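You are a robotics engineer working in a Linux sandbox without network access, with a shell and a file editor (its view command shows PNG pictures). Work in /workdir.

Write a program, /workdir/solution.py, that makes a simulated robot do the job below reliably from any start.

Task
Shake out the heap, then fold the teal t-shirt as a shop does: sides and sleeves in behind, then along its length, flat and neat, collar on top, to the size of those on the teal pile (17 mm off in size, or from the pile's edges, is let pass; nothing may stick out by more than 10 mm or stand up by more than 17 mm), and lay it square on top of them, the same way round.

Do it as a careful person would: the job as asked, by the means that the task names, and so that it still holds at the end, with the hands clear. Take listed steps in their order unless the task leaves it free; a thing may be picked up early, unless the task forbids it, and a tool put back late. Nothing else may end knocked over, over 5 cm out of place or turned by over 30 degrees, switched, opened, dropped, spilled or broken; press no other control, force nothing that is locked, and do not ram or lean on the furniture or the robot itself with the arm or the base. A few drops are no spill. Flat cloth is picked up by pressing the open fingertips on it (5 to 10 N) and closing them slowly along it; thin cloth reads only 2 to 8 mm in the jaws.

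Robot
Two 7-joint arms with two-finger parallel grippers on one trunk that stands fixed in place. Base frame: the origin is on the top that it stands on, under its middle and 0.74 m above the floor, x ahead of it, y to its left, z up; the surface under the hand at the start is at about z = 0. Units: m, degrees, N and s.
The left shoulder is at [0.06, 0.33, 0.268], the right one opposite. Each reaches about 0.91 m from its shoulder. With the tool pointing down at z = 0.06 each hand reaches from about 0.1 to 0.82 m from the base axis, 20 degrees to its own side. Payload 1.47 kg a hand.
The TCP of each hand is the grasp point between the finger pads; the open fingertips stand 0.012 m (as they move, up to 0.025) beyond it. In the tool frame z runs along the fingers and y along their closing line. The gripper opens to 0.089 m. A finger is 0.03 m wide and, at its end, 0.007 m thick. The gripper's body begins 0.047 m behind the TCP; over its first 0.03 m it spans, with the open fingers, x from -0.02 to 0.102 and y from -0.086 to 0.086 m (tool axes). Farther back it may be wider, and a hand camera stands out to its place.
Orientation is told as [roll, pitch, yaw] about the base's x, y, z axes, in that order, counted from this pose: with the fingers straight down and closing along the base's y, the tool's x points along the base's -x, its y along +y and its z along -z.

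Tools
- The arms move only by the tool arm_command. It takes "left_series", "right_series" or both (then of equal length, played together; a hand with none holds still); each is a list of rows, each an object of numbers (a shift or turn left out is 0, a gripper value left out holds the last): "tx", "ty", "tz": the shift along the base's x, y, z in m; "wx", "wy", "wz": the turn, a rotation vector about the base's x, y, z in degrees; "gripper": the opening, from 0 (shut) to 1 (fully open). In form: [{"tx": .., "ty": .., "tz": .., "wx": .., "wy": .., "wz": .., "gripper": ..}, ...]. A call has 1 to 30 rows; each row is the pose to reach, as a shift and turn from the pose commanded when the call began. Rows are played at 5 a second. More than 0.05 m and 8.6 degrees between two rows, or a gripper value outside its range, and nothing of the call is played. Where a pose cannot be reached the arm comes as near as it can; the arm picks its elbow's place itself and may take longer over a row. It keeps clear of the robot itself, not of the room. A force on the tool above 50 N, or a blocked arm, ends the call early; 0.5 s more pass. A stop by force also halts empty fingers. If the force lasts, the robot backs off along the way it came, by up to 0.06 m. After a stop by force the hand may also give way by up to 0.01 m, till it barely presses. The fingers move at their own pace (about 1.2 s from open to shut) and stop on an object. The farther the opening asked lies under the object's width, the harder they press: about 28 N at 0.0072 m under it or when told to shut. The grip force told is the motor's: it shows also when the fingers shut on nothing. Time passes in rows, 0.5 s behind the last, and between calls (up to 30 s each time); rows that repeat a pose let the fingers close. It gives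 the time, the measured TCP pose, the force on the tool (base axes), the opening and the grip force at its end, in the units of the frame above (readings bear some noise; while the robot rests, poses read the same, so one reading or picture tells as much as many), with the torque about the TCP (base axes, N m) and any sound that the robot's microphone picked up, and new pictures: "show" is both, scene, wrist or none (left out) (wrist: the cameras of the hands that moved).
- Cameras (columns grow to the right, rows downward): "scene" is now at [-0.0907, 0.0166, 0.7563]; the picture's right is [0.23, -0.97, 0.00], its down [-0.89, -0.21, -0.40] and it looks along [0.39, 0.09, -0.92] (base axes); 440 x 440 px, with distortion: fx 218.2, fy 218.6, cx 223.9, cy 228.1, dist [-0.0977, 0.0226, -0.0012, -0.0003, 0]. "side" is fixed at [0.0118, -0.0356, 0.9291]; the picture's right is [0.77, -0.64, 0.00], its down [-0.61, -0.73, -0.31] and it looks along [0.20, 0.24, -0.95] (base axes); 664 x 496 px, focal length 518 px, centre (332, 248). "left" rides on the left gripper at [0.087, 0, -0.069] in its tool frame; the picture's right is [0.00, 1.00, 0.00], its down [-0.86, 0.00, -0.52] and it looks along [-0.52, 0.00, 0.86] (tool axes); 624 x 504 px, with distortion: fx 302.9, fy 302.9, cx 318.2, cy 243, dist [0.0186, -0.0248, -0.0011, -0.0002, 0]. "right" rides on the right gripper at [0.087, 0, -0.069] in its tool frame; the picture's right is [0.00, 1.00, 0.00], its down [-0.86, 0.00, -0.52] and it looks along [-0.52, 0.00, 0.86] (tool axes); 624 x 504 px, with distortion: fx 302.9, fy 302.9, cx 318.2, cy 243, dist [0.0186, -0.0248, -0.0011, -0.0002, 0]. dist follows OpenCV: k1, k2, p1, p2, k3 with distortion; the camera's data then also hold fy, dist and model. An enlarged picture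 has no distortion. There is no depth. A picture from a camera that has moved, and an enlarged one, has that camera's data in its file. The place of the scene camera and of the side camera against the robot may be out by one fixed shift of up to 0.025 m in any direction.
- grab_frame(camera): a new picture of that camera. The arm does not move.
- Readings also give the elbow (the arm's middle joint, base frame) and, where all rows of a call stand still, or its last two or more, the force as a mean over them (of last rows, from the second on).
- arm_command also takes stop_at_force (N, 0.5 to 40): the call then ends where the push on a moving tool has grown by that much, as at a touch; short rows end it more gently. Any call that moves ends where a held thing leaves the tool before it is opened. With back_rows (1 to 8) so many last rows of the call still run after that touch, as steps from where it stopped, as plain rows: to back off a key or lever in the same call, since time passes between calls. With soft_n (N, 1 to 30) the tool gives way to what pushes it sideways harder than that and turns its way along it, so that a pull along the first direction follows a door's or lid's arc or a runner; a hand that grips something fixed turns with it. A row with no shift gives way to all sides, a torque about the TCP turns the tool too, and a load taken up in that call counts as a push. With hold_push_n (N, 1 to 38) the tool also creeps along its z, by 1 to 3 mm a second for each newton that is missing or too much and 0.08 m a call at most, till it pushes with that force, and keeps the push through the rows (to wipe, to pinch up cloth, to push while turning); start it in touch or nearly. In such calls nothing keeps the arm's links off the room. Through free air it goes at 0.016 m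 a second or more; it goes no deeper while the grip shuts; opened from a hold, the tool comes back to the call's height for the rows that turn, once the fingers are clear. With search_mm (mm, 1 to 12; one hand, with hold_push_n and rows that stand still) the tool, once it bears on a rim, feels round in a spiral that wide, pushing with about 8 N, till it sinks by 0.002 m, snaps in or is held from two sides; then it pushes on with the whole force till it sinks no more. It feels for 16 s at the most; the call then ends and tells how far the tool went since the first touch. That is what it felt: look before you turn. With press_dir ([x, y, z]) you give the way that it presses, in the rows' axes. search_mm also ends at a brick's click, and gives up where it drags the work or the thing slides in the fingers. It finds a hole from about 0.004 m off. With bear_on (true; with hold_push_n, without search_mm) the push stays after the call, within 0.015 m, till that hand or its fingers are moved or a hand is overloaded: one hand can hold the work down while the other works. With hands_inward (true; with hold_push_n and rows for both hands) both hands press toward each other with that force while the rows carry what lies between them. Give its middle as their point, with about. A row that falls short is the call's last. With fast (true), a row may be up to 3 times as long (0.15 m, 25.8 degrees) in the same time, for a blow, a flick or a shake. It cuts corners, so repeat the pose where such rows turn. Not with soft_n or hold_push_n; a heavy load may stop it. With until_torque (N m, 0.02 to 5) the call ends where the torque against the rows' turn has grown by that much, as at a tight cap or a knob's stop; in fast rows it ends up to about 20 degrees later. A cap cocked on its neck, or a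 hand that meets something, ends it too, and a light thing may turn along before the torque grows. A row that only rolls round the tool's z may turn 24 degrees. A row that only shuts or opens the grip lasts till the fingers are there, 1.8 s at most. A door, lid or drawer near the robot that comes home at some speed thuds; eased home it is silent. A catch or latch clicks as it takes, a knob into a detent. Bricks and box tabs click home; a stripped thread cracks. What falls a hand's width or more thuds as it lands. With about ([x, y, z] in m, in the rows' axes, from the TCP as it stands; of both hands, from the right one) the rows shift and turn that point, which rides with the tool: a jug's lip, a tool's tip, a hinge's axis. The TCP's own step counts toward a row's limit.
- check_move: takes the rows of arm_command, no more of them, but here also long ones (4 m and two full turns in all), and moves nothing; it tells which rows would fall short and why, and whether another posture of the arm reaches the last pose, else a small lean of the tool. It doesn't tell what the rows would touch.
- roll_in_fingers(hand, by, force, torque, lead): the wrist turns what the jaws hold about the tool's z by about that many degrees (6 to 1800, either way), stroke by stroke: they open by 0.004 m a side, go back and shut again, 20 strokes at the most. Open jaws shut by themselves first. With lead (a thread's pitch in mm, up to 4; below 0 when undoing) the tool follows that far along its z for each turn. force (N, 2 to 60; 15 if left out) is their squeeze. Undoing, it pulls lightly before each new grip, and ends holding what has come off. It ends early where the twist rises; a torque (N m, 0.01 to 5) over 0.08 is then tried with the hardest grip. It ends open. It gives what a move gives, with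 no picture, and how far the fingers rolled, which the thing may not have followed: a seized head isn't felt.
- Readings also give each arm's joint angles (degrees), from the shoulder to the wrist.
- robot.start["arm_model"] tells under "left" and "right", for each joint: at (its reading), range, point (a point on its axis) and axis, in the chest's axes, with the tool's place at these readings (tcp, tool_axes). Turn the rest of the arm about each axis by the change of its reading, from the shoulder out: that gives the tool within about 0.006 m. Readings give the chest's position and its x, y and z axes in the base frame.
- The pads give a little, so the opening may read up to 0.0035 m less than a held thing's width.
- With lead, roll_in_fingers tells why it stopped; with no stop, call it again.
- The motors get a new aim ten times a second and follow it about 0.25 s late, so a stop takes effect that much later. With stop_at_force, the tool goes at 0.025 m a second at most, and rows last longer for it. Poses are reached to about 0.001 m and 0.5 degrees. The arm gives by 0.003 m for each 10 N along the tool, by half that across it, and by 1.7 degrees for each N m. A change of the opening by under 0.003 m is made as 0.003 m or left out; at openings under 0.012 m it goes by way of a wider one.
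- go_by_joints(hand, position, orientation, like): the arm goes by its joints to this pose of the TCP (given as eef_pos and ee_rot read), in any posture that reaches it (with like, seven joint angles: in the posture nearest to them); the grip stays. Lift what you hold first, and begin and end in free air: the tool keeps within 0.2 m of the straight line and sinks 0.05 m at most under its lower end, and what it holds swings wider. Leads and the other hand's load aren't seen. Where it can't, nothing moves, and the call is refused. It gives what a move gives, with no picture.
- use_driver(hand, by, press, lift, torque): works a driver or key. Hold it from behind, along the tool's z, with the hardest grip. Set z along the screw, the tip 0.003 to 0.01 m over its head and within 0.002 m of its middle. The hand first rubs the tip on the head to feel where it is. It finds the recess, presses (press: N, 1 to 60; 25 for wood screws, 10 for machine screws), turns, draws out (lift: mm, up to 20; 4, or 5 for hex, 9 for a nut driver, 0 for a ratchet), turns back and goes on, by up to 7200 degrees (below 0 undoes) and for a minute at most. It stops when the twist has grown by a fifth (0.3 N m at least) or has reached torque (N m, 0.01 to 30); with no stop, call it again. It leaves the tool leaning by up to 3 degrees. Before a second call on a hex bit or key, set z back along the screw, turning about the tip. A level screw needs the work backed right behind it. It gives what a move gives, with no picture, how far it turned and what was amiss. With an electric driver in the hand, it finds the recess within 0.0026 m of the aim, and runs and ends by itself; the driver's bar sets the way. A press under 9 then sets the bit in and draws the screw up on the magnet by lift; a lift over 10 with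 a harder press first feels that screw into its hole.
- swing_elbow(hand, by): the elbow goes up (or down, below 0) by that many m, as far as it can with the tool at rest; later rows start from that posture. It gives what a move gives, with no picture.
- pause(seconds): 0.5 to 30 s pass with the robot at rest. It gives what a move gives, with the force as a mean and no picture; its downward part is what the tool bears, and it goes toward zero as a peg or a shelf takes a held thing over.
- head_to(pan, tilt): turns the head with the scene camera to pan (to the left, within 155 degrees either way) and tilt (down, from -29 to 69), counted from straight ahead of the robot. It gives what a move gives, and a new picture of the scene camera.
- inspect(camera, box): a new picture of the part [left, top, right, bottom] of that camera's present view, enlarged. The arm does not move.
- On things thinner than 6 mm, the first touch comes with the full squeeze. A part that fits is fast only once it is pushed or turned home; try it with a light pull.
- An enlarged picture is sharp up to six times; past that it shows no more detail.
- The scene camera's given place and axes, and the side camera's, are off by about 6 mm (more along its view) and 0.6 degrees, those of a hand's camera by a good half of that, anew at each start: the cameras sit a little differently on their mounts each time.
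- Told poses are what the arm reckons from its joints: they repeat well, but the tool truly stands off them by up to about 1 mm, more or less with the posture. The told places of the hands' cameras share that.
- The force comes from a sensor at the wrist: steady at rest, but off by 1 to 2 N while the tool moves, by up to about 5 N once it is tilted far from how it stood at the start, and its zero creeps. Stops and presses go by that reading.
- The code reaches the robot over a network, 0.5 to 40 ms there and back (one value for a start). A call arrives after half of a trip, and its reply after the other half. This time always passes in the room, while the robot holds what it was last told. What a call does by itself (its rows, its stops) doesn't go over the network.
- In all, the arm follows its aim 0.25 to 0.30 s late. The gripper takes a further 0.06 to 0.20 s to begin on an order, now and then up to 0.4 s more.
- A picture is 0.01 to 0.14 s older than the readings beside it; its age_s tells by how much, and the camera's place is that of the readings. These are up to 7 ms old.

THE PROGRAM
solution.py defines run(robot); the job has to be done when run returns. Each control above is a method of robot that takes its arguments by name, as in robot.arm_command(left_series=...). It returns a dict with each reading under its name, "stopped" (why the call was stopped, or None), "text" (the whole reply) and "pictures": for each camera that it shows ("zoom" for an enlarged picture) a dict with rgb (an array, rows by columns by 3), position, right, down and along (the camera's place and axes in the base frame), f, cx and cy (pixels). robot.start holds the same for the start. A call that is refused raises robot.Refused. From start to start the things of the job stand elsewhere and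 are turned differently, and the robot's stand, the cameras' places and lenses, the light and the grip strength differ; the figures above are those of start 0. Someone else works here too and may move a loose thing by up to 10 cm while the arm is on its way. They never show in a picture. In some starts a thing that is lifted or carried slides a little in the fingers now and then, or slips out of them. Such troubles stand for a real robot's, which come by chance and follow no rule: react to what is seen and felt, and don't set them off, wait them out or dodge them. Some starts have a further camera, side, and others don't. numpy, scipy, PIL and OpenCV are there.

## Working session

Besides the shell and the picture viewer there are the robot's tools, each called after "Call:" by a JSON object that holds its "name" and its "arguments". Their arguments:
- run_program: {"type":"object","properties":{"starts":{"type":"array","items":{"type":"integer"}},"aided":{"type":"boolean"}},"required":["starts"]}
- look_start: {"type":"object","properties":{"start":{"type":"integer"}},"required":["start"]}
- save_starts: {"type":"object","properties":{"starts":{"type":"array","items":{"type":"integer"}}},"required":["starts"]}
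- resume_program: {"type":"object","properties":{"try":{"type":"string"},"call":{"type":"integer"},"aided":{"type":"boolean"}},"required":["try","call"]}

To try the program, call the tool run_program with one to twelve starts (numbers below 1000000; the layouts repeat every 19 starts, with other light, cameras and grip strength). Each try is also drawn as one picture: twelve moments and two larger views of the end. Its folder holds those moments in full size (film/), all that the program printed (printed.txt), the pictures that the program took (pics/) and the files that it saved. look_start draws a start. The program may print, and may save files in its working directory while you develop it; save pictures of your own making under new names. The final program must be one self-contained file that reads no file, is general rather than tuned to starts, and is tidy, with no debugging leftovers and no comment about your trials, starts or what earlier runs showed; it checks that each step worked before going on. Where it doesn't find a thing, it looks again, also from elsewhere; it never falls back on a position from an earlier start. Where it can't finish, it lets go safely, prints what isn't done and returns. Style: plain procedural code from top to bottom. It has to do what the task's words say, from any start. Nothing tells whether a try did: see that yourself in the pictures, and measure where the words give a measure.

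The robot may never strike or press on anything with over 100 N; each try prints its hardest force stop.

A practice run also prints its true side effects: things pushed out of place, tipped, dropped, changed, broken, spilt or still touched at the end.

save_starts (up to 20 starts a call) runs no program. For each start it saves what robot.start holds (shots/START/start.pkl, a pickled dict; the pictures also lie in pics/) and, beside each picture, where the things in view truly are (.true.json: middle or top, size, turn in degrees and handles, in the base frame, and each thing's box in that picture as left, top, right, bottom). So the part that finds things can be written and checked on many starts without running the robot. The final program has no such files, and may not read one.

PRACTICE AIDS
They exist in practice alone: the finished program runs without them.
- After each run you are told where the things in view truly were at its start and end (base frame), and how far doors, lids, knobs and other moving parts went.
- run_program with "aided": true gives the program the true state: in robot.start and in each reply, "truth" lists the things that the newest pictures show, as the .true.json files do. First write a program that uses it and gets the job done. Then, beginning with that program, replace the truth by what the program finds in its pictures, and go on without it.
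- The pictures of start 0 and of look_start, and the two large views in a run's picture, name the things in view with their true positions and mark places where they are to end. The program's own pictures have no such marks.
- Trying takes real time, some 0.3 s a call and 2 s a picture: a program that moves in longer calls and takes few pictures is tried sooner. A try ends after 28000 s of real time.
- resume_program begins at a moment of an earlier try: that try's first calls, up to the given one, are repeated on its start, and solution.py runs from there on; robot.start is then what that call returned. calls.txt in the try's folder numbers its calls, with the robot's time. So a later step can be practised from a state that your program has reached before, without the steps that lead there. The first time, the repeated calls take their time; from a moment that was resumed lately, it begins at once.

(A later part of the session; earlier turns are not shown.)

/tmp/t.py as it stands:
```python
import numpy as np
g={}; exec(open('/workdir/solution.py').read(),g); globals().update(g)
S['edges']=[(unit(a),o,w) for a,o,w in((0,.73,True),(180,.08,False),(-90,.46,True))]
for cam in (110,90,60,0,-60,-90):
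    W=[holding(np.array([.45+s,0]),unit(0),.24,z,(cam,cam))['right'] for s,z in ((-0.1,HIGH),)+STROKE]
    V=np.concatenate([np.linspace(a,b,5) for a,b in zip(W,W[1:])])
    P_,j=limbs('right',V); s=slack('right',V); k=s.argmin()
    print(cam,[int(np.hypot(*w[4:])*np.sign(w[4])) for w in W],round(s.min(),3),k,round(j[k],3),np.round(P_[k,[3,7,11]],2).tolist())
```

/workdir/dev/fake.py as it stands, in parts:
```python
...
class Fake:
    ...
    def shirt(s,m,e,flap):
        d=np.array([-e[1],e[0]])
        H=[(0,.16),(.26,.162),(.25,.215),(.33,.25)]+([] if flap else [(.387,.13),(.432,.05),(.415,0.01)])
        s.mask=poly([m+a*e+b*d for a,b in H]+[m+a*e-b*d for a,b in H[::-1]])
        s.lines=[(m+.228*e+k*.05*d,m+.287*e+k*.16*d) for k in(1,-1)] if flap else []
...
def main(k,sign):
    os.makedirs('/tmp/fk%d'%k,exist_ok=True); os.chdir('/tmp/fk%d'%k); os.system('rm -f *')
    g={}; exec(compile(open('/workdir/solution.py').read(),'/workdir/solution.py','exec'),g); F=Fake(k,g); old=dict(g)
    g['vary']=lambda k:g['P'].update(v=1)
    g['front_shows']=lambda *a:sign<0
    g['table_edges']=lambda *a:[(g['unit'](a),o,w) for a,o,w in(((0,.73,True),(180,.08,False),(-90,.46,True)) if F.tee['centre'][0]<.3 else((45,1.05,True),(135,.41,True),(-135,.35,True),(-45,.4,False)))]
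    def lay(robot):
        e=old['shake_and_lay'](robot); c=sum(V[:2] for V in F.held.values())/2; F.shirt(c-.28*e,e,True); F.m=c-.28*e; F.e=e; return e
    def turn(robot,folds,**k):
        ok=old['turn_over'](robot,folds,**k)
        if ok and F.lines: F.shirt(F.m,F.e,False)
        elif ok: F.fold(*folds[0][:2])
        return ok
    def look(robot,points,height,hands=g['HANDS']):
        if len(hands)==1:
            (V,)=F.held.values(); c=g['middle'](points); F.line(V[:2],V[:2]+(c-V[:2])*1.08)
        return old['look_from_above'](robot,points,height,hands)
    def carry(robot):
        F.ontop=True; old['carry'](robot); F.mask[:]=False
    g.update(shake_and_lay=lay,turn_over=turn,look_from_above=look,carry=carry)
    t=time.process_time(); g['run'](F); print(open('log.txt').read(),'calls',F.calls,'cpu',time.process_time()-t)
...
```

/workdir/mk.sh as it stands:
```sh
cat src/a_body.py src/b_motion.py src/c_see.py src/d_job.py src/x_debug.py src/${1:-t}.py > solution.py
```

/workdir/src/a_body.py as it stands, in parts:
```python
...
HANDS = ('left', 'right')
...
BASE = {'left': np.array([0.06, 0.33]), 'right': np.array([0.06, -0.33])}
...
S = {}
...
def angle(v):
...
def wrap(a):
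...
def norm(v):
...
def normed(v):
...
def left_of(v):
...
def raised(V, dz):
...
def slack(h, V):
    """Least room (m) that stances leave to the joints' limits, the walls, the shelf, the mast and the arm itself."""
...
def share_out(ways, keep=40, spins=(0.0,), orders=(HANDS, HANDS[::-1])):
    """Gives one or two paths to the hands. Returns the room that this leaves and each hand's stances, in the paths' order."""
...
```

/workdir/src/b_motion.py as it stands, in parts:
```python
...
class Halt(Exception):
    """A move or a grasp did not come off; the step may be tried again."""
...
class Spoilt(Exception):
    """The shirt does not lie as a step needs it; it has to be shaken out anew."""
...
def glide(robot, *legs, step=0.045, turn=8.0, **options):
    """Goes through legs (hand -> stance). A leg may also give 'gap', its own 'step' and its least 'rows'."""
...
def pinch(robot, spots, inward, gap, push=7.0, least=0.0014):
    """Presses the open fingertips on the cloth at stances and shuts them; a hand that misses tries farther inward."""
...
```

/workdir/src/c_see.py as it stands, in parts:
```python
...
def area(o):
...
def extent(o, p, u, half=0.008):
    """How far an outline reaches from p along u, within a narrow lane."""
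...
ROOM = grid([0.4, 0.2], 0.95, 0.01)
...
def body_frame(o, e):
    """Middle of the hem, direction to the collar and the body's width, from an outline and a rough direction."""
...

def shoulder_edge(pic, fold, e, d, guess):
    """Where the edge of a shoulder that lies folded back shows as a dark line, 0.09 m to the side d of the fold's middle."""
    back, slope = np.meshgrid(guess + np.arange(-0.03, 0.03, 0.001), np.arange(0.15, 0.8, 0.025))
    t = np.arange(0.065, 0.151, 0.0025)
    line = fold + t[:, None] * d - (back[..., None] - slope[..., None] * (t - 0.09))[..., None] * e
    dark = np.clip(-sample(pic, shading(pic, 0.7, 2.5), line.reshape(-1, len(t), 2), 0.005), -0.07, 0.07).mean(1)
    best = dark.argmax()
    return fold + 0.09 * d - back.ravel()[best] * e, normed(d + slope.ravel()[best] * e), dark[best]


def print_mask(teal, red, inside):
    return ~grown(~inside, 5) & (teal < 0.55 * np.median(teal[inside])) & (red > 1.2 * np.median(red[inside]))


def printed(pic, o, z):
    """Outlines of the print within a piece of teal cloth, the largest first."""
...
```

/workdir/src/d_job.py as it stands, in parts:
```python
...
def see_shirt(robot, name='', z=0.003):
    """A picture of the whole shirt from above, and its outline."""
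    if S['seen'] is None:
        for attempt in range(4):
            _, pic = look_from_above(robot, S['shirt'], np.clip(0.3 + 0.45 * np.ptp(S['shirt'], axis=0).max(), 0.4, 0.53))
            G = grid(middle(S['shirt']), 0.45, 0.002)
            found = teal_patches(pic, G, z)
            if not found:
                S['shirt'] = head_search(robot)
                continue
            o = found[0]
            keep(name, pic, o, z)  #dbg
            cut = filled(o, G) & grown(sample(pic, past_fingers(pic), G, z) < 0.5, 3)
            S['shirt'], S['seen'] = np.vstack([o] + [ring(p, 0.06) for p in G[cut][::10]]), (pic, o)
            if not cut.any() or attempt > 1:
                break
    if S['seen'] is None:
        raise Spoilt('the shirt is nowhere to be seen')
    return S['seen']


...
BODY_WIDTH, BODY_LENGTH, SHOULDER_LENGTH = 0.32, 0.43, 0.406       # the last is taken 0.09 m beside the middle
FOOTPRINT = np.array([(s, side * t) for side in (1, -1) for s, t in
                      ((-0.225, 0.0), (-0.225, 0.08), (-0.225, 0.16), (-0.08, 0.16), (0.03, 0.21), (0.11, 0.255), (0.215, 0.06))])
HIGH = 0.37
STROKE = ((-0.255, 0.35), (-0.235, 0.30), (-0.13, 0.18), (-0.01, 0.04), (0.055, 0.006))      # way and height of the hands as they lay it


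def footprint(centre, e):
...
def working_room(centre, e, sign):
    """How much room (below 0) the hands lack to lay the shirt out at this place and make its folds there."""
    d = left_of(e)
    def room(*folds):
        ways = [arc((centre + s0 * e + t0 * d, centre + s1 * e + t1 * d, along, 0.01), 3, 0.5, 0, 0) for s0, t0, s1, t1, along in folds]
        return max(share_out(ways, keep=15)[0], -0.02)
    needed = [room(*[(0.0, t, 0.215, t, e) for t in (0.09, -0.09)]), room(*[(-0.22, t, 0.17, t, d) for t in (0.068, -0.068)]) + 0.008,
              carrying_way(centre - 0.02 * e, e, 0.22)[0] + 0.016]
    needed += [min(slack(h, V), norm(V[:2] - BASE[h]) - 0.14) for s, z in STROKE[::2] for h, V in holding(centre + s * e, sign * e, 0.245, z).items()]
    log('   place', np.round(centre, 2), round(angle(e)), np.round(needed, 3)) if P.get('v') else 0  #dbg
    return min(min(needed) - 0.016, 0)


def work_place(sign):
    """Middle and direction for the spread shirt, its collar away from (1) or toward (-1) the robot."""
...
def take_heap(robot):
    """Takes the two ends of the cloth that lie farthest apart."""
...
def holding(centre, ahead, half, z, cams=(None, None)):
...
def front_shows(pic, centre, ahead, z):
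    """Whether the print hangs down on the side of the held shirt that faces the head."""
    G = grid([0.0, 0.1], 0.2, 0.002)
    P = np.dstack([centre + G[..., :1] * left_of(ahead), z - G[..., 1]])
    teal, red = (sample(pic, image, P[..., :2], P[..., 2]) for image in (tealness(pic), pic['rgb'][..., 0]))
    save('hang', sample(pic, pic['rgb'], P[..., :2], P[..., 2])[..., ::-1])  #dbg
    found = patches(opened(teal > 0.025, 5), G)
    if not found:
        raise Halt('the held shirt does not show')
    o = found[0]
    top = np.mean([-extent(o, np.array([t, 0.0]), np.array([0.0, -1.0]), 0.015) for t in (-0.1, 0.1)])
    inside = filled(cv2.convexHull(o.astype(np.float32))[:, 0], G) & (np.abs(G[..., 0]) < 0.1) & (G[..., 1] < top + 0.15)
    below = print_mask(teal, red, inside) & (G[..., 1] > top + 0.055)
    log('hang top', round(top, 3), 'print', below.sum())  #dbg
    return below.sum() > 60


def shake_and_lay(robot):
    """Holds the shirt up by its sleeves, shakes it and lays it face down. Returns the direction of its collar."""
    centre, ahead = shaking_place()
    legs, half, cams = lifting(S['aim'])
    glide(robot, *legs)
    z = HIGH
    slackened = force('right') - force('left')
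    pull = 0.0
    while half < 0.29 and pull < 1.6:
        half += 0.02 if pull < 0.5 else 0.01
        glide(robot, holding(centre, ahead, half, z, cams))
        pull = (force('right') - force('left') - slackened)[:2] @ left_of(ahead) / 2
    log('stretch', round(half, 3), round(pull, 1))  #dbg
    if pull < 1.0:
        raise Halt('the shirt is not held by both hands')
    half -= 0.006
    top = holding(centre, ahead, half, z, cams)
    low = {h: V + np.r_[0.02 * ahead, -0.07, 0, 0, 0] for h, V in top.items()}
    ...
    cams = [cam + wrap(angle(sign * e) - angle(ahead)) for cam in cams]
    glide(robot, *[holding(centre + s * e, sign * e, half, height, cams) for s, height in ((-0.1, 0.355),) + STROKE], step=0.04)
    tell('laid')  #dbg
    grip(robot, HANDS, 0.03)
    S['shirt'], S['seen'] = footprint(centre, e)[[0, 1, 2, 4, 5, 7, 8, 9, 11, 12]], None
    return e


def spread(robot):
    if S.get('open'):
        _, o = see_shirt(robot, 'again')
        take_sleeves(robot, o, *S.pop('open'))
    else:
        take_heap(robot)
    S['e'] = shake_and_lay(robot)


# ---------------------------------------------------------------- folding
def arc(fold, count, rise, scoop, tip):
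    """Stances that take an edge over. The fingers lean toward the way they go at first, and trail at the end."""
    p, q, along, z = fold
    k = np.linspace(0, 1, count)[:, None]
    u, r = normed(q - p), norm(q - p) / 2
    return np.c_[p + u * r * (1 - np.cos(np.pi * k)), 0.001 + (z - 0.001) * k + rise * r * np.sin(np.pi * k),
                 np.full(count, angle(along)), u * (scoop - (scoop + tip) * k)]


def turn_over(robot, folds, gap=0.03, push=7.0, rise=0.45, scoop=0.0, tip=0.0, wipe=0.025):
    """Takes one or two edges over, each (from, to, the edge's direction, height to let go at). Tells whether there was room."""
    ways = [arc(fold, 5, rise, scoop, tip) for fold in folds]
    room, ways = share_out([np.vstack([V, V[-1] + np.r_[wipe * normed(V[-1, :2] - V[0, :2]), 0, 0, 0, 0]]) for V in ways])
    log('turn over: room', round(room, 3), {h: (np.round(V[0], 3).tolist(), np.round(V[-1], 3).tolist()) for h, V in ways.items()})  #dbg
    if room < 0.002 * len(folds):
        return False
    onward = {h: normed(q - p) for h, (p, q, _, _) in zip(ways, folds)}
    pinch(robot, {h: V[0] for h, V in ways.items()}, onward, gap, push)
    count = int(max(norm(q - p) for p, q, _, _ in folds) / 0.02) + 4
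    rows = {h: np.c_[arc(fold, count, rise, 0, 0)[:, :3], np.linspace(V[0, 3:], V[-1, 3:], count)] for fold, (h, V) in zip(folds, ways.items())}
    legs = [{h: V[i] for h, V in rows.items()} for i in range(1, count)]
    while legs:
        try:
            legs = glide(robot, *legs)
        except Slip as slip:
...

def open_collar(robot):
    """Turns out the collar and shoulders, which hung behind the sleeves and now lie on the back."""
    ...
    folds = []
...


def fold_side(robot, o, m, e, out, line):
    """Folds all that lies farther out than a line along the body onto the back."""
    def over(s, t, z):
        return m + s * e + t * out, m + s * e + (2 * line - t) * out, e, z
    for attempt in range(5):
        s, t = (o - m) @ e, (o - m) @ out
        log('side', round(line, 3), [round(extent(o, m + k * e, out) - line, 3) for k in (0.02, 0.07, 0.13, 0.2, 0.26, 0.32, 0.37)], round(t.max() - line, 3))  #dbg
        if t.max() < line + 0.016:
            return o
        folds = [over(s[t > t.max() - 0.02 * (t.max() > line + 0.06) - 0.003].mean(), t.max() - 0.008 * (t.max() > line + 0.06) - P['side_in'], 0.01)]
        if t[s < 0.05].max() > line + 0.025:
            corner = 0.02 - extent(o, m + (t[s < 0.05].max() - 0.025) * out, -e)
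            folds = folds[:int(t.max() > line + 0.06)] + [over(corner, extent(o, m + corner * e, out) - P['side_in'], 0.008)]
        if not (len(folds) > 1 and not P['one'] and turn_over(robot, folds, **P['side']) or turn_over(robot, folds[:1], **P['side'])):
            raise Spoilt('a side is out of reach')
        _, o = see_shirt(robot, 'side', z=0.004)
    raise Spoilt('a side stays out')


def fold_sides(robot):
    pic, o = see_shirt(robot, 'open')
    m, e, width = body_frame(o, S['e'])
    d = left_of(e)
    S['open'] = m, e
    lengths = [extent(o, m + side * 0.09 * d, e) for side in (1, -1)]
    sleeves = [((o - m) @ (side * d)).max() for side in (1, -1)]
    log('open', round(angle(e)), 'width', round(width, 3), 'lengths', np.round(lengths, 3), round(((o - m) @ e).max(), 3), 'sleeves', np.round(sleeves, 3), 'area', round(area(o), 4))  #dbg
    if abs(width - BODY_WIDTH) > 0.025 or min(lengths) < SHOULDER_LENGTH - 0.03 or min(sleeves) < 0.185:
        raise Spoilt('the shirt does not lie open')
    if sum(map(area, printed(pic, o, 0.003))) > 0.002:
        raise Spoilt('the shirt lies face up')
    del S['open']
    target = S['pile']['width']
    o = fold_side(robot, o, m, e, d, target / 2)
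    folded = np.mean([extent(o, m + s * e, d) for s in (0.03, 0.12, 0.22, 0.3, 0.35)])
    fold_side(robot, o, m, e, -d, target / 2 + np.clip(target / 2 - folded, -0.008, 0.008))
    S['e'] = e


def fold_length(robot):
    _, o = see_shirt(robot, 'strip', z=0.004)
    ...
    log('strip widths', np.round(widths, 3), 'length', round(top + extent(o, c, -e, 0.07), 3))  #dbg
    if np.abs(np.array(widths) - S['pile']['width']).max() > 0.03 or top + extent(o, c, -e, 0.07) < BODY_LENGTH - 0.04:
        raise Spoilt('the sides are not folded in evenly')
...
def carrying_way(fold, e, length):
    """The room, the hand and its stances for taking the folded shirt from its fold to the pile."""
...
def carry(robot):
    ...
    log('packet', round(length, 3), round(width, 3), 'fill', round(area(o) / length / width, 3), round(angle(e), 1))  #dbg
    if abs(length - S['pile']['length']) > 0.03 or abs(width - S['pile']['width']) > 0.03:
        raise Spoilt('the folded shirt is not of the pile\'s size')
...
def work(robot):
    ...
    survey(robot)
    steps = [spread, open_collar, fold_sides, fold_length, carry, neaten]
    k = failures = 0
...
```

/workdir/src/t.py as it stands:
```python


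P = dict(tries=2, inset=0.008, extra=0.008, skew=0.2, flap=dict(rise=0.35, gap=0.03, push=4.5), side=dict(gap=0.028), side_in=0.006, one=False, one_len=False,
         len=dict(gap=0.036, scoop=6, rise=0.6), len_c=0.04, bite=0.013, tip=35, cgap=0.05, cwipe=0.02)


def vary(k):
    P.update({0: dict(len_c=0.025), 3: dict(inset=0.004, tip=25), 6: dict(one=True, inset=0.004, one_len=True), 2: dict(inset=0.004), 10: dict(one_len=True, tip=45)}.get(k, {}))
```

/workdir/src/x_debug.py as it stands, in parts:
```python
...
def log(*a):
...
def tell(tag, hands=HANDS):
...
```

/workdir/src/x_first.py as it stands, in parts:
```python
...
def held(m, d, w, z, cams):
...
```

```bash
cd /workdir
python3 - <<'E'
def sub(f,a,b,n=1):
    s=open(f).read(); assert s.count(a)>=1,(f,a); open(f,'w').write(s.replace(a,b) if n==0 else s.replace(a,b,n))
A,B,C,D='src/a_body.py','src/b_motion.py','src/c_see.py','src/d_job.py'
s=open(C).read(); i=s.index("def shoulder_edge"); j=s.index("def print_mask"); open(C,'w').write(s[:i]+s[j:])
s=open(D).read()
s=s.replace("""STROKE = ((-0.255, 0.35), (-0.235, 0.30), (-0.13, 0.18), (-0.01, 0.04), (0.055, 0.006))      # way and height of the hands as they lay it
""","""# Places along the spread shirt and heights of the hands as they lay it by its sleeves, and by its hem.
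BY_SLEEVES = ((-0.1, 0.355), (-0.2, 0.35), (-0.18, 0.30), (-0.075, 0.18), (0.045, 0.04), (0.11, 0.006))
BY_HEM = ((-0.17, 0.08), (-0.05, 0.3), (0.08, 0.45), (0.23, 0.445), (0.19, 0.40), (0.06, 0.25), (-0.1, 0.06), (-0.2, 0.006))
""")
s=s.replace("(0.03, 0.21), (0.11, 0.255), (0.215, 0.06))])","(0.03, 0.21), (0.13, 0.24), (0.215, 0.06))])")
i=s.index("    needed = [room("); j=s.index("    log('   place'")
s=s[:i]+'''    needed = [room(*[(-0.21, t, 0.17, t, d) for t in (0.068, -0.068)]) + 0.008, carrying_way(centre - 0.02 * e, e, 0.22)[0] + 0.016]
    for half, stroke in ((0.245, BY_SLEEVES[1::2]), (0.145, BY_HEM[3::2])):
        needed += [min(slack(h, V), norm(V[:2] - BASE[h]) - 0.14) for s, z in stroke for h, V in holding(centre + s * e, sign * e, half, z).items()]
'''+s[j:]
s=s.replace("for s, height in ((-0.1, 0.355),) + STROKE]","for s, height in BY_SLEEVES]")
s=s.replace("footprint(centre, e)[[0, 1, 2, 4, 5, 7, 8, 9, 11, 12]], None","footprint(centre + 0.05 * e, e)[[0, 1, 2, 4, 5, 7, 8, 9, 11, 12]], None")
i=s.index("def spread(robot)"); j=s.index("# ---------------------------------------------------------------- folding")
s=s[:i]+'''def spread(robot):
    take_heap(robot)
    S['e'] = shake_and_lay(robot)


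def lay_by_hem(robot):
    """Lifts the shirt by the corners of its hem, so that the collar falls open, and lays it out."""
    pic, o = see_shirt(robot, 'first')
    sign = 1 if S['e'] @ work_place(1)[1] > 0 else -1
    across = sign * left_of(S['e'])
    corners = [o[(o @ (side * 0.8 * across - S['e'])).argmax()] for side in (1, -1)]
    across = normed(corners[0] - corners[1])
    inward = -sign * left_of(across)
    log('hem', round(norm(corners[0] - corners[1]), 3), np.round(corners, 3).tolist(), 'area', round(area(o), 4))  #dbg
    if abs(norm(corners[0] - corners[1]) - BODY_WIDTH) > 0.05:
        raise Spoilt('the hem does not lie open')
    spots = [corner + P['hem_in'] * inward - side * 0.02 * across for corner, side in zip(corners, (1, -1))]
    room, ways = share_out([np.array([[*q, 0.002, angle(across), 0, 0]]) for q in spots], orders=[HANDS], spins=(0.0, 15.0, -15.0))
    log('hem room', round(room, 3), {h: np.round(V[0], 3).tolist() for h, V in ways.items()})  #dbg
    if room < 0:
        raise Spoilt('the hem is out of reach')
    pinch(robot, {h: V[0] for h, V in ways.items()}, {h: inward for h in HANDS}, 0.026, push=5.5)
    centre, e = work_place(sign)
    half = norm(spots[0] - spots[1]) / 2
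    cams = [S['aim'][h][3] + wrap(angle(e) - angle(inward)) for h in HANDS]
    glide(robot, {h: raised(V, 0.03) for h, V in S['aim'].items()},
          *[holding(centre + s * e, sign * e, half + P['taut'] * (k > 1), z, cams) for k, (s, z) in enumerate(BY_HEM)], step=P['speed'])
    tell('laid')  #dbg
    clear = {h: V - np.r_[0.015 * e, 0, 0, 0, 0] for h, V in S['aim'].items()}
    glide(robot, dict(S['aim'], gap=0.02, rows=3), dict(clear, rows=2), {h: raised(V, 0.05) for h, V in clear.items()})
    S['shirt'], S['seen'], S['e'] = footprint(centre, e), None, e


'''+s[j:]
i=s.index("def open_collar"); j=s.index("def fold_length")
s=s[:i]+'''def fold_side(robot, o, m, e, out, line):
    """Folds all that lies farther out than a line along the body onto the back."""
    def over(s, t, z, onward=0.0):
        return m + s * e + t * out, m + (s + onward) * e + (2 * line - t) * out, e, z
    for attempt in range(4):
        s, t = (o - m) @ e, (o - m) @ out
        log('side', round(line, 3), np.round([extent(o, m + k * e, out) - line for k in (0.02, 0.07, 0.13, 0.2, 0.26, 0.32, 0.36)], 3), round(t.max() - line, 3))  #dbg
        if t.max() < line + 0.035:
            return o
        k = np.argmax(t - 0.3 * np.abs(s - 0.32) * (attempt == 0))
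        near = norm(o - o[k]) < 0.02
        sleeve = s[near].mean(), t[near].mean() - P['side_in']
        corner = 0.02 - extent(o, m + (t[s < 0.05].max() - 0.025) * out, -e)
        both = [over(*sleeve, 0.012), over(corner, extent(o, m + corner * e, out) - 0.006, 0.008)]
        if attempt or P['one'] or not turn_over(robot, both, **P['side']):
            if not turn_over(robot, [over(*sleeve, 0.012, P['slant'] * 2 * (sleeve[1] - line) * (attempt == 0))], **P['side']):
                raise Spoilt('a side is out of reach')
        _, o = see_shirt(robot, 'side', z=0.004)
    raise Spoilt('a side stays out')


def fold_sides(robot):
    pic, o = see_shirt(robot, 'open')
    m, e, width = body_frame(o, S['e'])
    d = left_of(e)
    lengths = [extent(o, m + side * 0.09 * d, e) for side in (1, -1)]
    sleeves = [((o - m) @ (side * d)).max() for side in (1, -1)]
    log('open', round(angle(e)), np.round(m, 3), 'width', round(width, 3), 'lengths', np.round(lengths, 3), round(((o - m) @ e).max(), 3), 'sleeves', np.round(sleeves, 3), 'area', round(area(o), 4))  #dbg
    if abs(width - BODY_WIDTH) > 0.025 or min(lengths) < SHOULDER_LENGTH - 0.05:
        raise Spoilt('the shirt does not lie open')
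    if sum(map(area, printed(pic, o, 0.003))) > 0.002:
        raise Spoilt('the shirt lies face up')
    target = S['pile']['width']
    o = fold_side(robot, o, m, e, d, target / 2)
    folded = np.mean([extent(o, m + s * e, d) for s in (0.03, 0.12, 0.22, 0.3, 0.35)])
    fold_side(robot, o, m, e, -d, target / 2 + np.clip(target / 2 - folded, -0.008, 0.008))
    S['e'] = e


'''+s[j:]
s=s.replace("steps = [spread, open_collar,","steps = [spread, lay_by_hem,")
s=s.replace("S['pile']['width']).max() > 0.03 or top + extent(o, c, -e, 0.07) < BODY_LENGTH - 0.04","S['pile']['width']).max() > 0.06 or top + extent(o, c, -e, 0.07) < BODY_LENGTH - 0.06")
s=s.replace("abs(length - S['pile']['length']) > 0.03 or abs(width - S['pile']['width']) > 0.03","abs(length - S['pile']['length']) > 0.05 or abs(width - S['pile']['width']) > 0.06")
s=s.replace("""    if not found:
        raise Halt('the held shirt does not show')
    o = found[0]
    top = np.mean([-extent(o, np.array([t, 0.0]), np.array([0.0, -1.0]), 0.015) for t in (-0.1, 0.1)])
""","""    if not found:
        return False
    o = found[0]
    top = np.mean([o[np.argmin(o[:, 1] + 3 * np.abs(o[:, 0] - t)), 1] for t in (-0.1, 0.1)])
""").replace("return below.sum() > 60","return below.sum() > 40")
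open(D,'w').write(s)
open('src/t.py','w').write('''

P = dict(tries=1, hem_in=0.014, taut=0.008, speed=0.04, side=dict(gap=0.03), side_in=0.004, slant=0.14, one=False, one_len=False,
         len=dict(gap=0.036, scoop=6, rise=0.6), len_c=0.04, bite=0.013, tip=35, cgap=0.05, cwipe=0.02)


def vary(k):
    P.update({0: dict(len_c=0.025), 3: dict(one=True, tip=25), 6: dict(one=True, slant=0.2, one_len=True), 10: dict(one_len=True, tip=45)}.get(k, {}))
''')
s=open('dev/fake.py').read()
s=s.replace("F.shirt(c-.28*e,e,True); F.m=c-.28*e; F.e=e; return e","""F.shirt(c-.28*e,e,True); F.lines=[]; return e
    def hem(robot):
        old['lay_by_hem'](robot); e=g['S']['e']; F.shirt(sum(V[:2] for V in F.held.values())/2-.02*e,e,False)""").replace("g.update(shake_and_lay=lay,","g.update(lay_by_hem=hem,shake_and_lay=lay,").replace("(.25,.215),(.33,.25)]","(.25,.215 if flap else .195),(.33,.25 if flap else .205)]")
open('dev/fake.py','w').write(s)
open('dev/dry.sh','w').write('''f() { python3 dev/fake.py $1 $2 2>&1 | grep "${G:-turn over\\|!!\\|Error\\|File\\|ROOM\\|^end\\|room\\|^work place\\|^carry\\|cpu}" | sed 's/q\\[[^]]*\\]//g' | cut -c1-${W:-130} > /tmp/dry$1; }
(f 3 1; f 1 1) & (f 0 -1; f 2 -1); wait; for k in 3 0 1 2; do echo "-- $k"; cat /tmp/dry$k; done
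''')
E
sh mk.sh; sh dev/dry.sh
```

```text
-- 3
work place 1 [0.43 0.  ] 0 -0.063
both ends: room -0.028 {'right': [0.07, -0.01, 0.0, 37.62, -31.68, -24.42], 'left': [0.25, 0.13, 0.0, 36.71, -8.02, -5.98]}
      ROOM [ 0.061 -0.035  0.123] 36.50000000000001 ['work', 'spread', 'lay', 'shake_and_lay', 'glide']
      ROOM [ 0.061 -0.039  0.186] 40.80000000000001 ['work', 'spread', 'lay', 'shake_and_lay', 'glide']
hem room 0.025 {'left': [0.275, 0.138, 0.002, -90.0, 0.0, 0.0], 'right': [0.275, -0.138, 0.002, 90.0, -0.0, -10.0]}
      ROOM [ 0.015 -0.004  0.041] 60.800000000000026 ['run', 'work', 'hem', 'lay_by_hem', 'glide']
      ROOM [ 0.02  -0.002  0.056] 70.20000000000003 ['run', 'work', 'hem', 'lay_by_hem', 'glide']
   travel room 0.001 2
      ROOM [ 0.032 -0.005  0.056] 72.10000000000004 ['see_shirt', 'look', 'look_from_above', 'travel', 'glide']
turn over: room 0.025 {'left': ([0.533, 0.198, 0.001, 0.0, 0.0, 0.0], [0.533, -0.041, 0.012, 0.0, 0.0, 0.0]), 'right': ([0.231, 0.
turn over: room 0.025 {'right': ([0.533, -0.196, 0.001, 0.0, 0.0, 0.0], [0.533, 0.034, 0.012, 0.0, 0.0, 0.0]), 'left': ([0.23, -0.
turn over: room -0.0 {'left': ([0.215, 0.067, 0.001, 90.0, 6.0, -20.0], [0.595, 0.067, 0.016, 90.0, -0.0, -20.0]), 'right': ([0.21
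turn over: room 0.025 {'right': ([0.215, -0.001, 0.001, 90.0, 6.0, 0.0], [0.595, -0.001, 0.016, 90.0, 0.0, 0.0])}
carry left 0.002 [0.398, -0.001, 0.001, -90.0, 0.0, 0.0] [-0.019, 0.515, 0.046, 86.112, 33.496, -23.325]
      ROOM [-0.004  0.048  0.287] 147.5 ['run', 'work', 'carry', 'carry', 'glide']
end t 178.4 | l [0.377, 0.513, 0.225] F0.0 gap 0.089  | r [0.425, -0.349, 0.225] F0.0 gap 0.089 
 calls 75 cpu 9.073917087000002
-- 0
work place 1 [0.43 0.  ] 0 -0.063
both ends: room -0.029 {'right': [0.07, -0.01, 0.0, 37.81, -31.6, -24.52], 'left': [0.24, 0.13, 0.0, 38.28, -7.85, -6.19]}
      ROOM [ 0.061 -0.034  0.123] 33.900000000000006 ['work', 'spread', 'lay', 'shake_and_lay', 'glide']
      ROOM [ 0.061 -0.039  0.187] 38.2 ['work', 'spread', 'lay', 'shake_and_lay', 'glide']
work place -1 [ 0.4  -0.06] 140 -0.087
      ROOM [-0.001 -0.     0.256] 43.30000000000001 ['work', 'spread', 'lay', 'shake_and_lay', 'glide']
   travel room -0.005 2
      ROOM [ 0.063 -0.01   0.147] 51.40000000000001 ['see_shirt', 'look', 'look_from_above', 'travel', 'glide']
hem room 0.025 {'left': [0.607, -0.056, 0.002, 50.194, 0.0, 0.0], 'right': [0.432, -0.265, 0.002, 50.194, 0.0, 0.0]}
      ROOM [ 0.005 -0.013  0.03 ] 59.40000000000001 ['run', 'work', 'hem', 'lay_by_hem', 'glide']
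turn over: room 0.025 {'left': ([0.195, -0.146, 0.001, -40.0, 0.0, 0.0], [0.348, 0.036, 0.012, -40.0, 0.0, 0.0]), 'right': ([0.454
turn over: room 0.025 {'left': ([0.449, 0.157, 0.001, -40.0, 0.0, -0.0], [0.298, -0.023, 0.012, -40.0, 0.0, 0.0]), 'right': ([0.65
turn over: room -0.234 {'right': ([0.522, -0.25, 0.001, 50.0, -4.596, 3.857], [0.233, -0.007, 0.016, 50.0, 0.0, 0.0]), 'left': ([0
turn over: room 0.025 {'right': ([0.566, -0.198, 0.001, 50.0, -4.596, 3.857], [0.277, 0.045, 0.016, 50.0, 0.0, 0.0])}
      ROOM [ 0.12   0.056 -0.009] 104.49999999999999 ['work', 'fold_length', 'turn', 'turn_over', 'glide']
carry left 0.011 [0.427, -0.081, 0.001, 50.0, 0.0, 0.0] [0.012, 0.537, 0.046, 81.089, 32.409, -19.253]
end t 168.1 | l [0.377, 0.513, 0.225] F0.0 gap 0.089  | r [0.425, -0.349, 0.225] F0.0 gap 0.089 
 calls 72 cpu 11.767918362
-- 1
work place 1 [0.49 0.28] -30 -0.071
both ends: room 0.018 {'left': [0.38, 0.32, 0.0, -20.62, 0.0, 0.0], 'right': [0.58, 0.25, 0.0, 39.8, 23.05, 19.2]}
hem room 0.025 {'left': [0.422, 0.476, 0.002, 60.345, 0.0, 0.0], 'right': [0.286, 0.237, 0.002, 60.345, 0.0, 0.0]}
turn over: room -0.377 {'left': ([0.678, 0.399, 0.001, -30.0, 0.0, -0.0], [0.56, 0.196, 0.012, -30.0, 0.0, 0.0]), 'right': ([0.394
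turn over: room 0.025 {'left': ([0.678, 0.399, 0.001, -30.0, 0.0, -0.0], [0.589, 0.18, 0.012, -30.0, 0.0, 0.0])}
turn over: room -0.003 {'left': ([0.481, 0.058, 0.001, -30.0, 0.0, 0.0], [0.591, 0.248, 0.012, -30.0, 0.0, 0.0]), 'right': ([0.242
turn over: room 0.025 {'left': ([0.481, 0.058, 0.001, -30.0, 0.0, 0.0], [0.618, 0.233, 0.012, -30.0, 0.0, 0.0])}
!! Spoilt the sides are not folded in evenly
end t 86.6 | l [0.377, 0.513, 0.225] F0.0 gap 0.089  | r [0.425, -0.349, 0.225] F0.0 gap 0.089 
 calls 43 cpu 3.6977013549999995
-- 2
work place 1 [0.49 0.28] -30 -0.071
both ends: room 0.018 {'left': [0.38, 0.32, 0.0, -20.44, 0.0, 0.0], 'right': [0.59, 0.24, 0.0, 39.97, 22.99, 19.27]}
work place -1 [0.47 0.31] 150 -0.071
hem room 0.025 {'left': [0.674, 0.355, 0.002, 60.701, 0.0, 0.0], 'right': [0.537, 0.112, 0.002, 60.701, 0.0, 0.0]}
      ROOM [-0.014  0.03   0.013] 43.7 ['run', 'work', 'hem', 'lay_by_hem', 'glide']
turn over: room -0.239 {'left': ([0.282, 0.191, 0.001, -30.0, 0.0, 0.0], [0.4, 0.394, 0.012, -30.0, 0.0, 0.0]), 'right': ([0.566, 
turn over: room 0.025 {'left': ([0.282, 0.191, 0.001, -30.0, -8.66, 5.0], [0.371, 0.41, 0.012, -30.0, 0.0, 0.0])}
turn over: room -0.396 {'left': ([0.479, 0.532, 0.001, -30.0, 0.0, -0.0], [0.369, 0.342, 0.012, -30.0, 0.0, 0.0]), 'right': ([0.71
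turn over: room 0.025 {'left': ([0.479, 0.532, 0.001, -30.0, 0.0, -0.0], [0.343, 0.357, 0.012, -30.0, 0.0, 0.0])}
!! Spoilt the sides are not folded in evenly
end t 83.8 | l [0.377, 0.513, 0.225] F0.0 gap 0.089  | r [0.425, -0.349, 0.225] F0.0 gap 0.089 
 calls 43 cpu 3.578673893
```

```bash
cd /workdir; wc -l src/*.py solution.py
```

```text
   194 src/a_body.py
   281 src/b_motion.py
   216 src/c_see.py
   584 src/d_job.py
     8 src/t.py
    60 src/t_flap.py
    81 src/x_debug.py
   229 src/x_first.py
    65 src/x_see.py
  1364 solution.py
  3082 total
```

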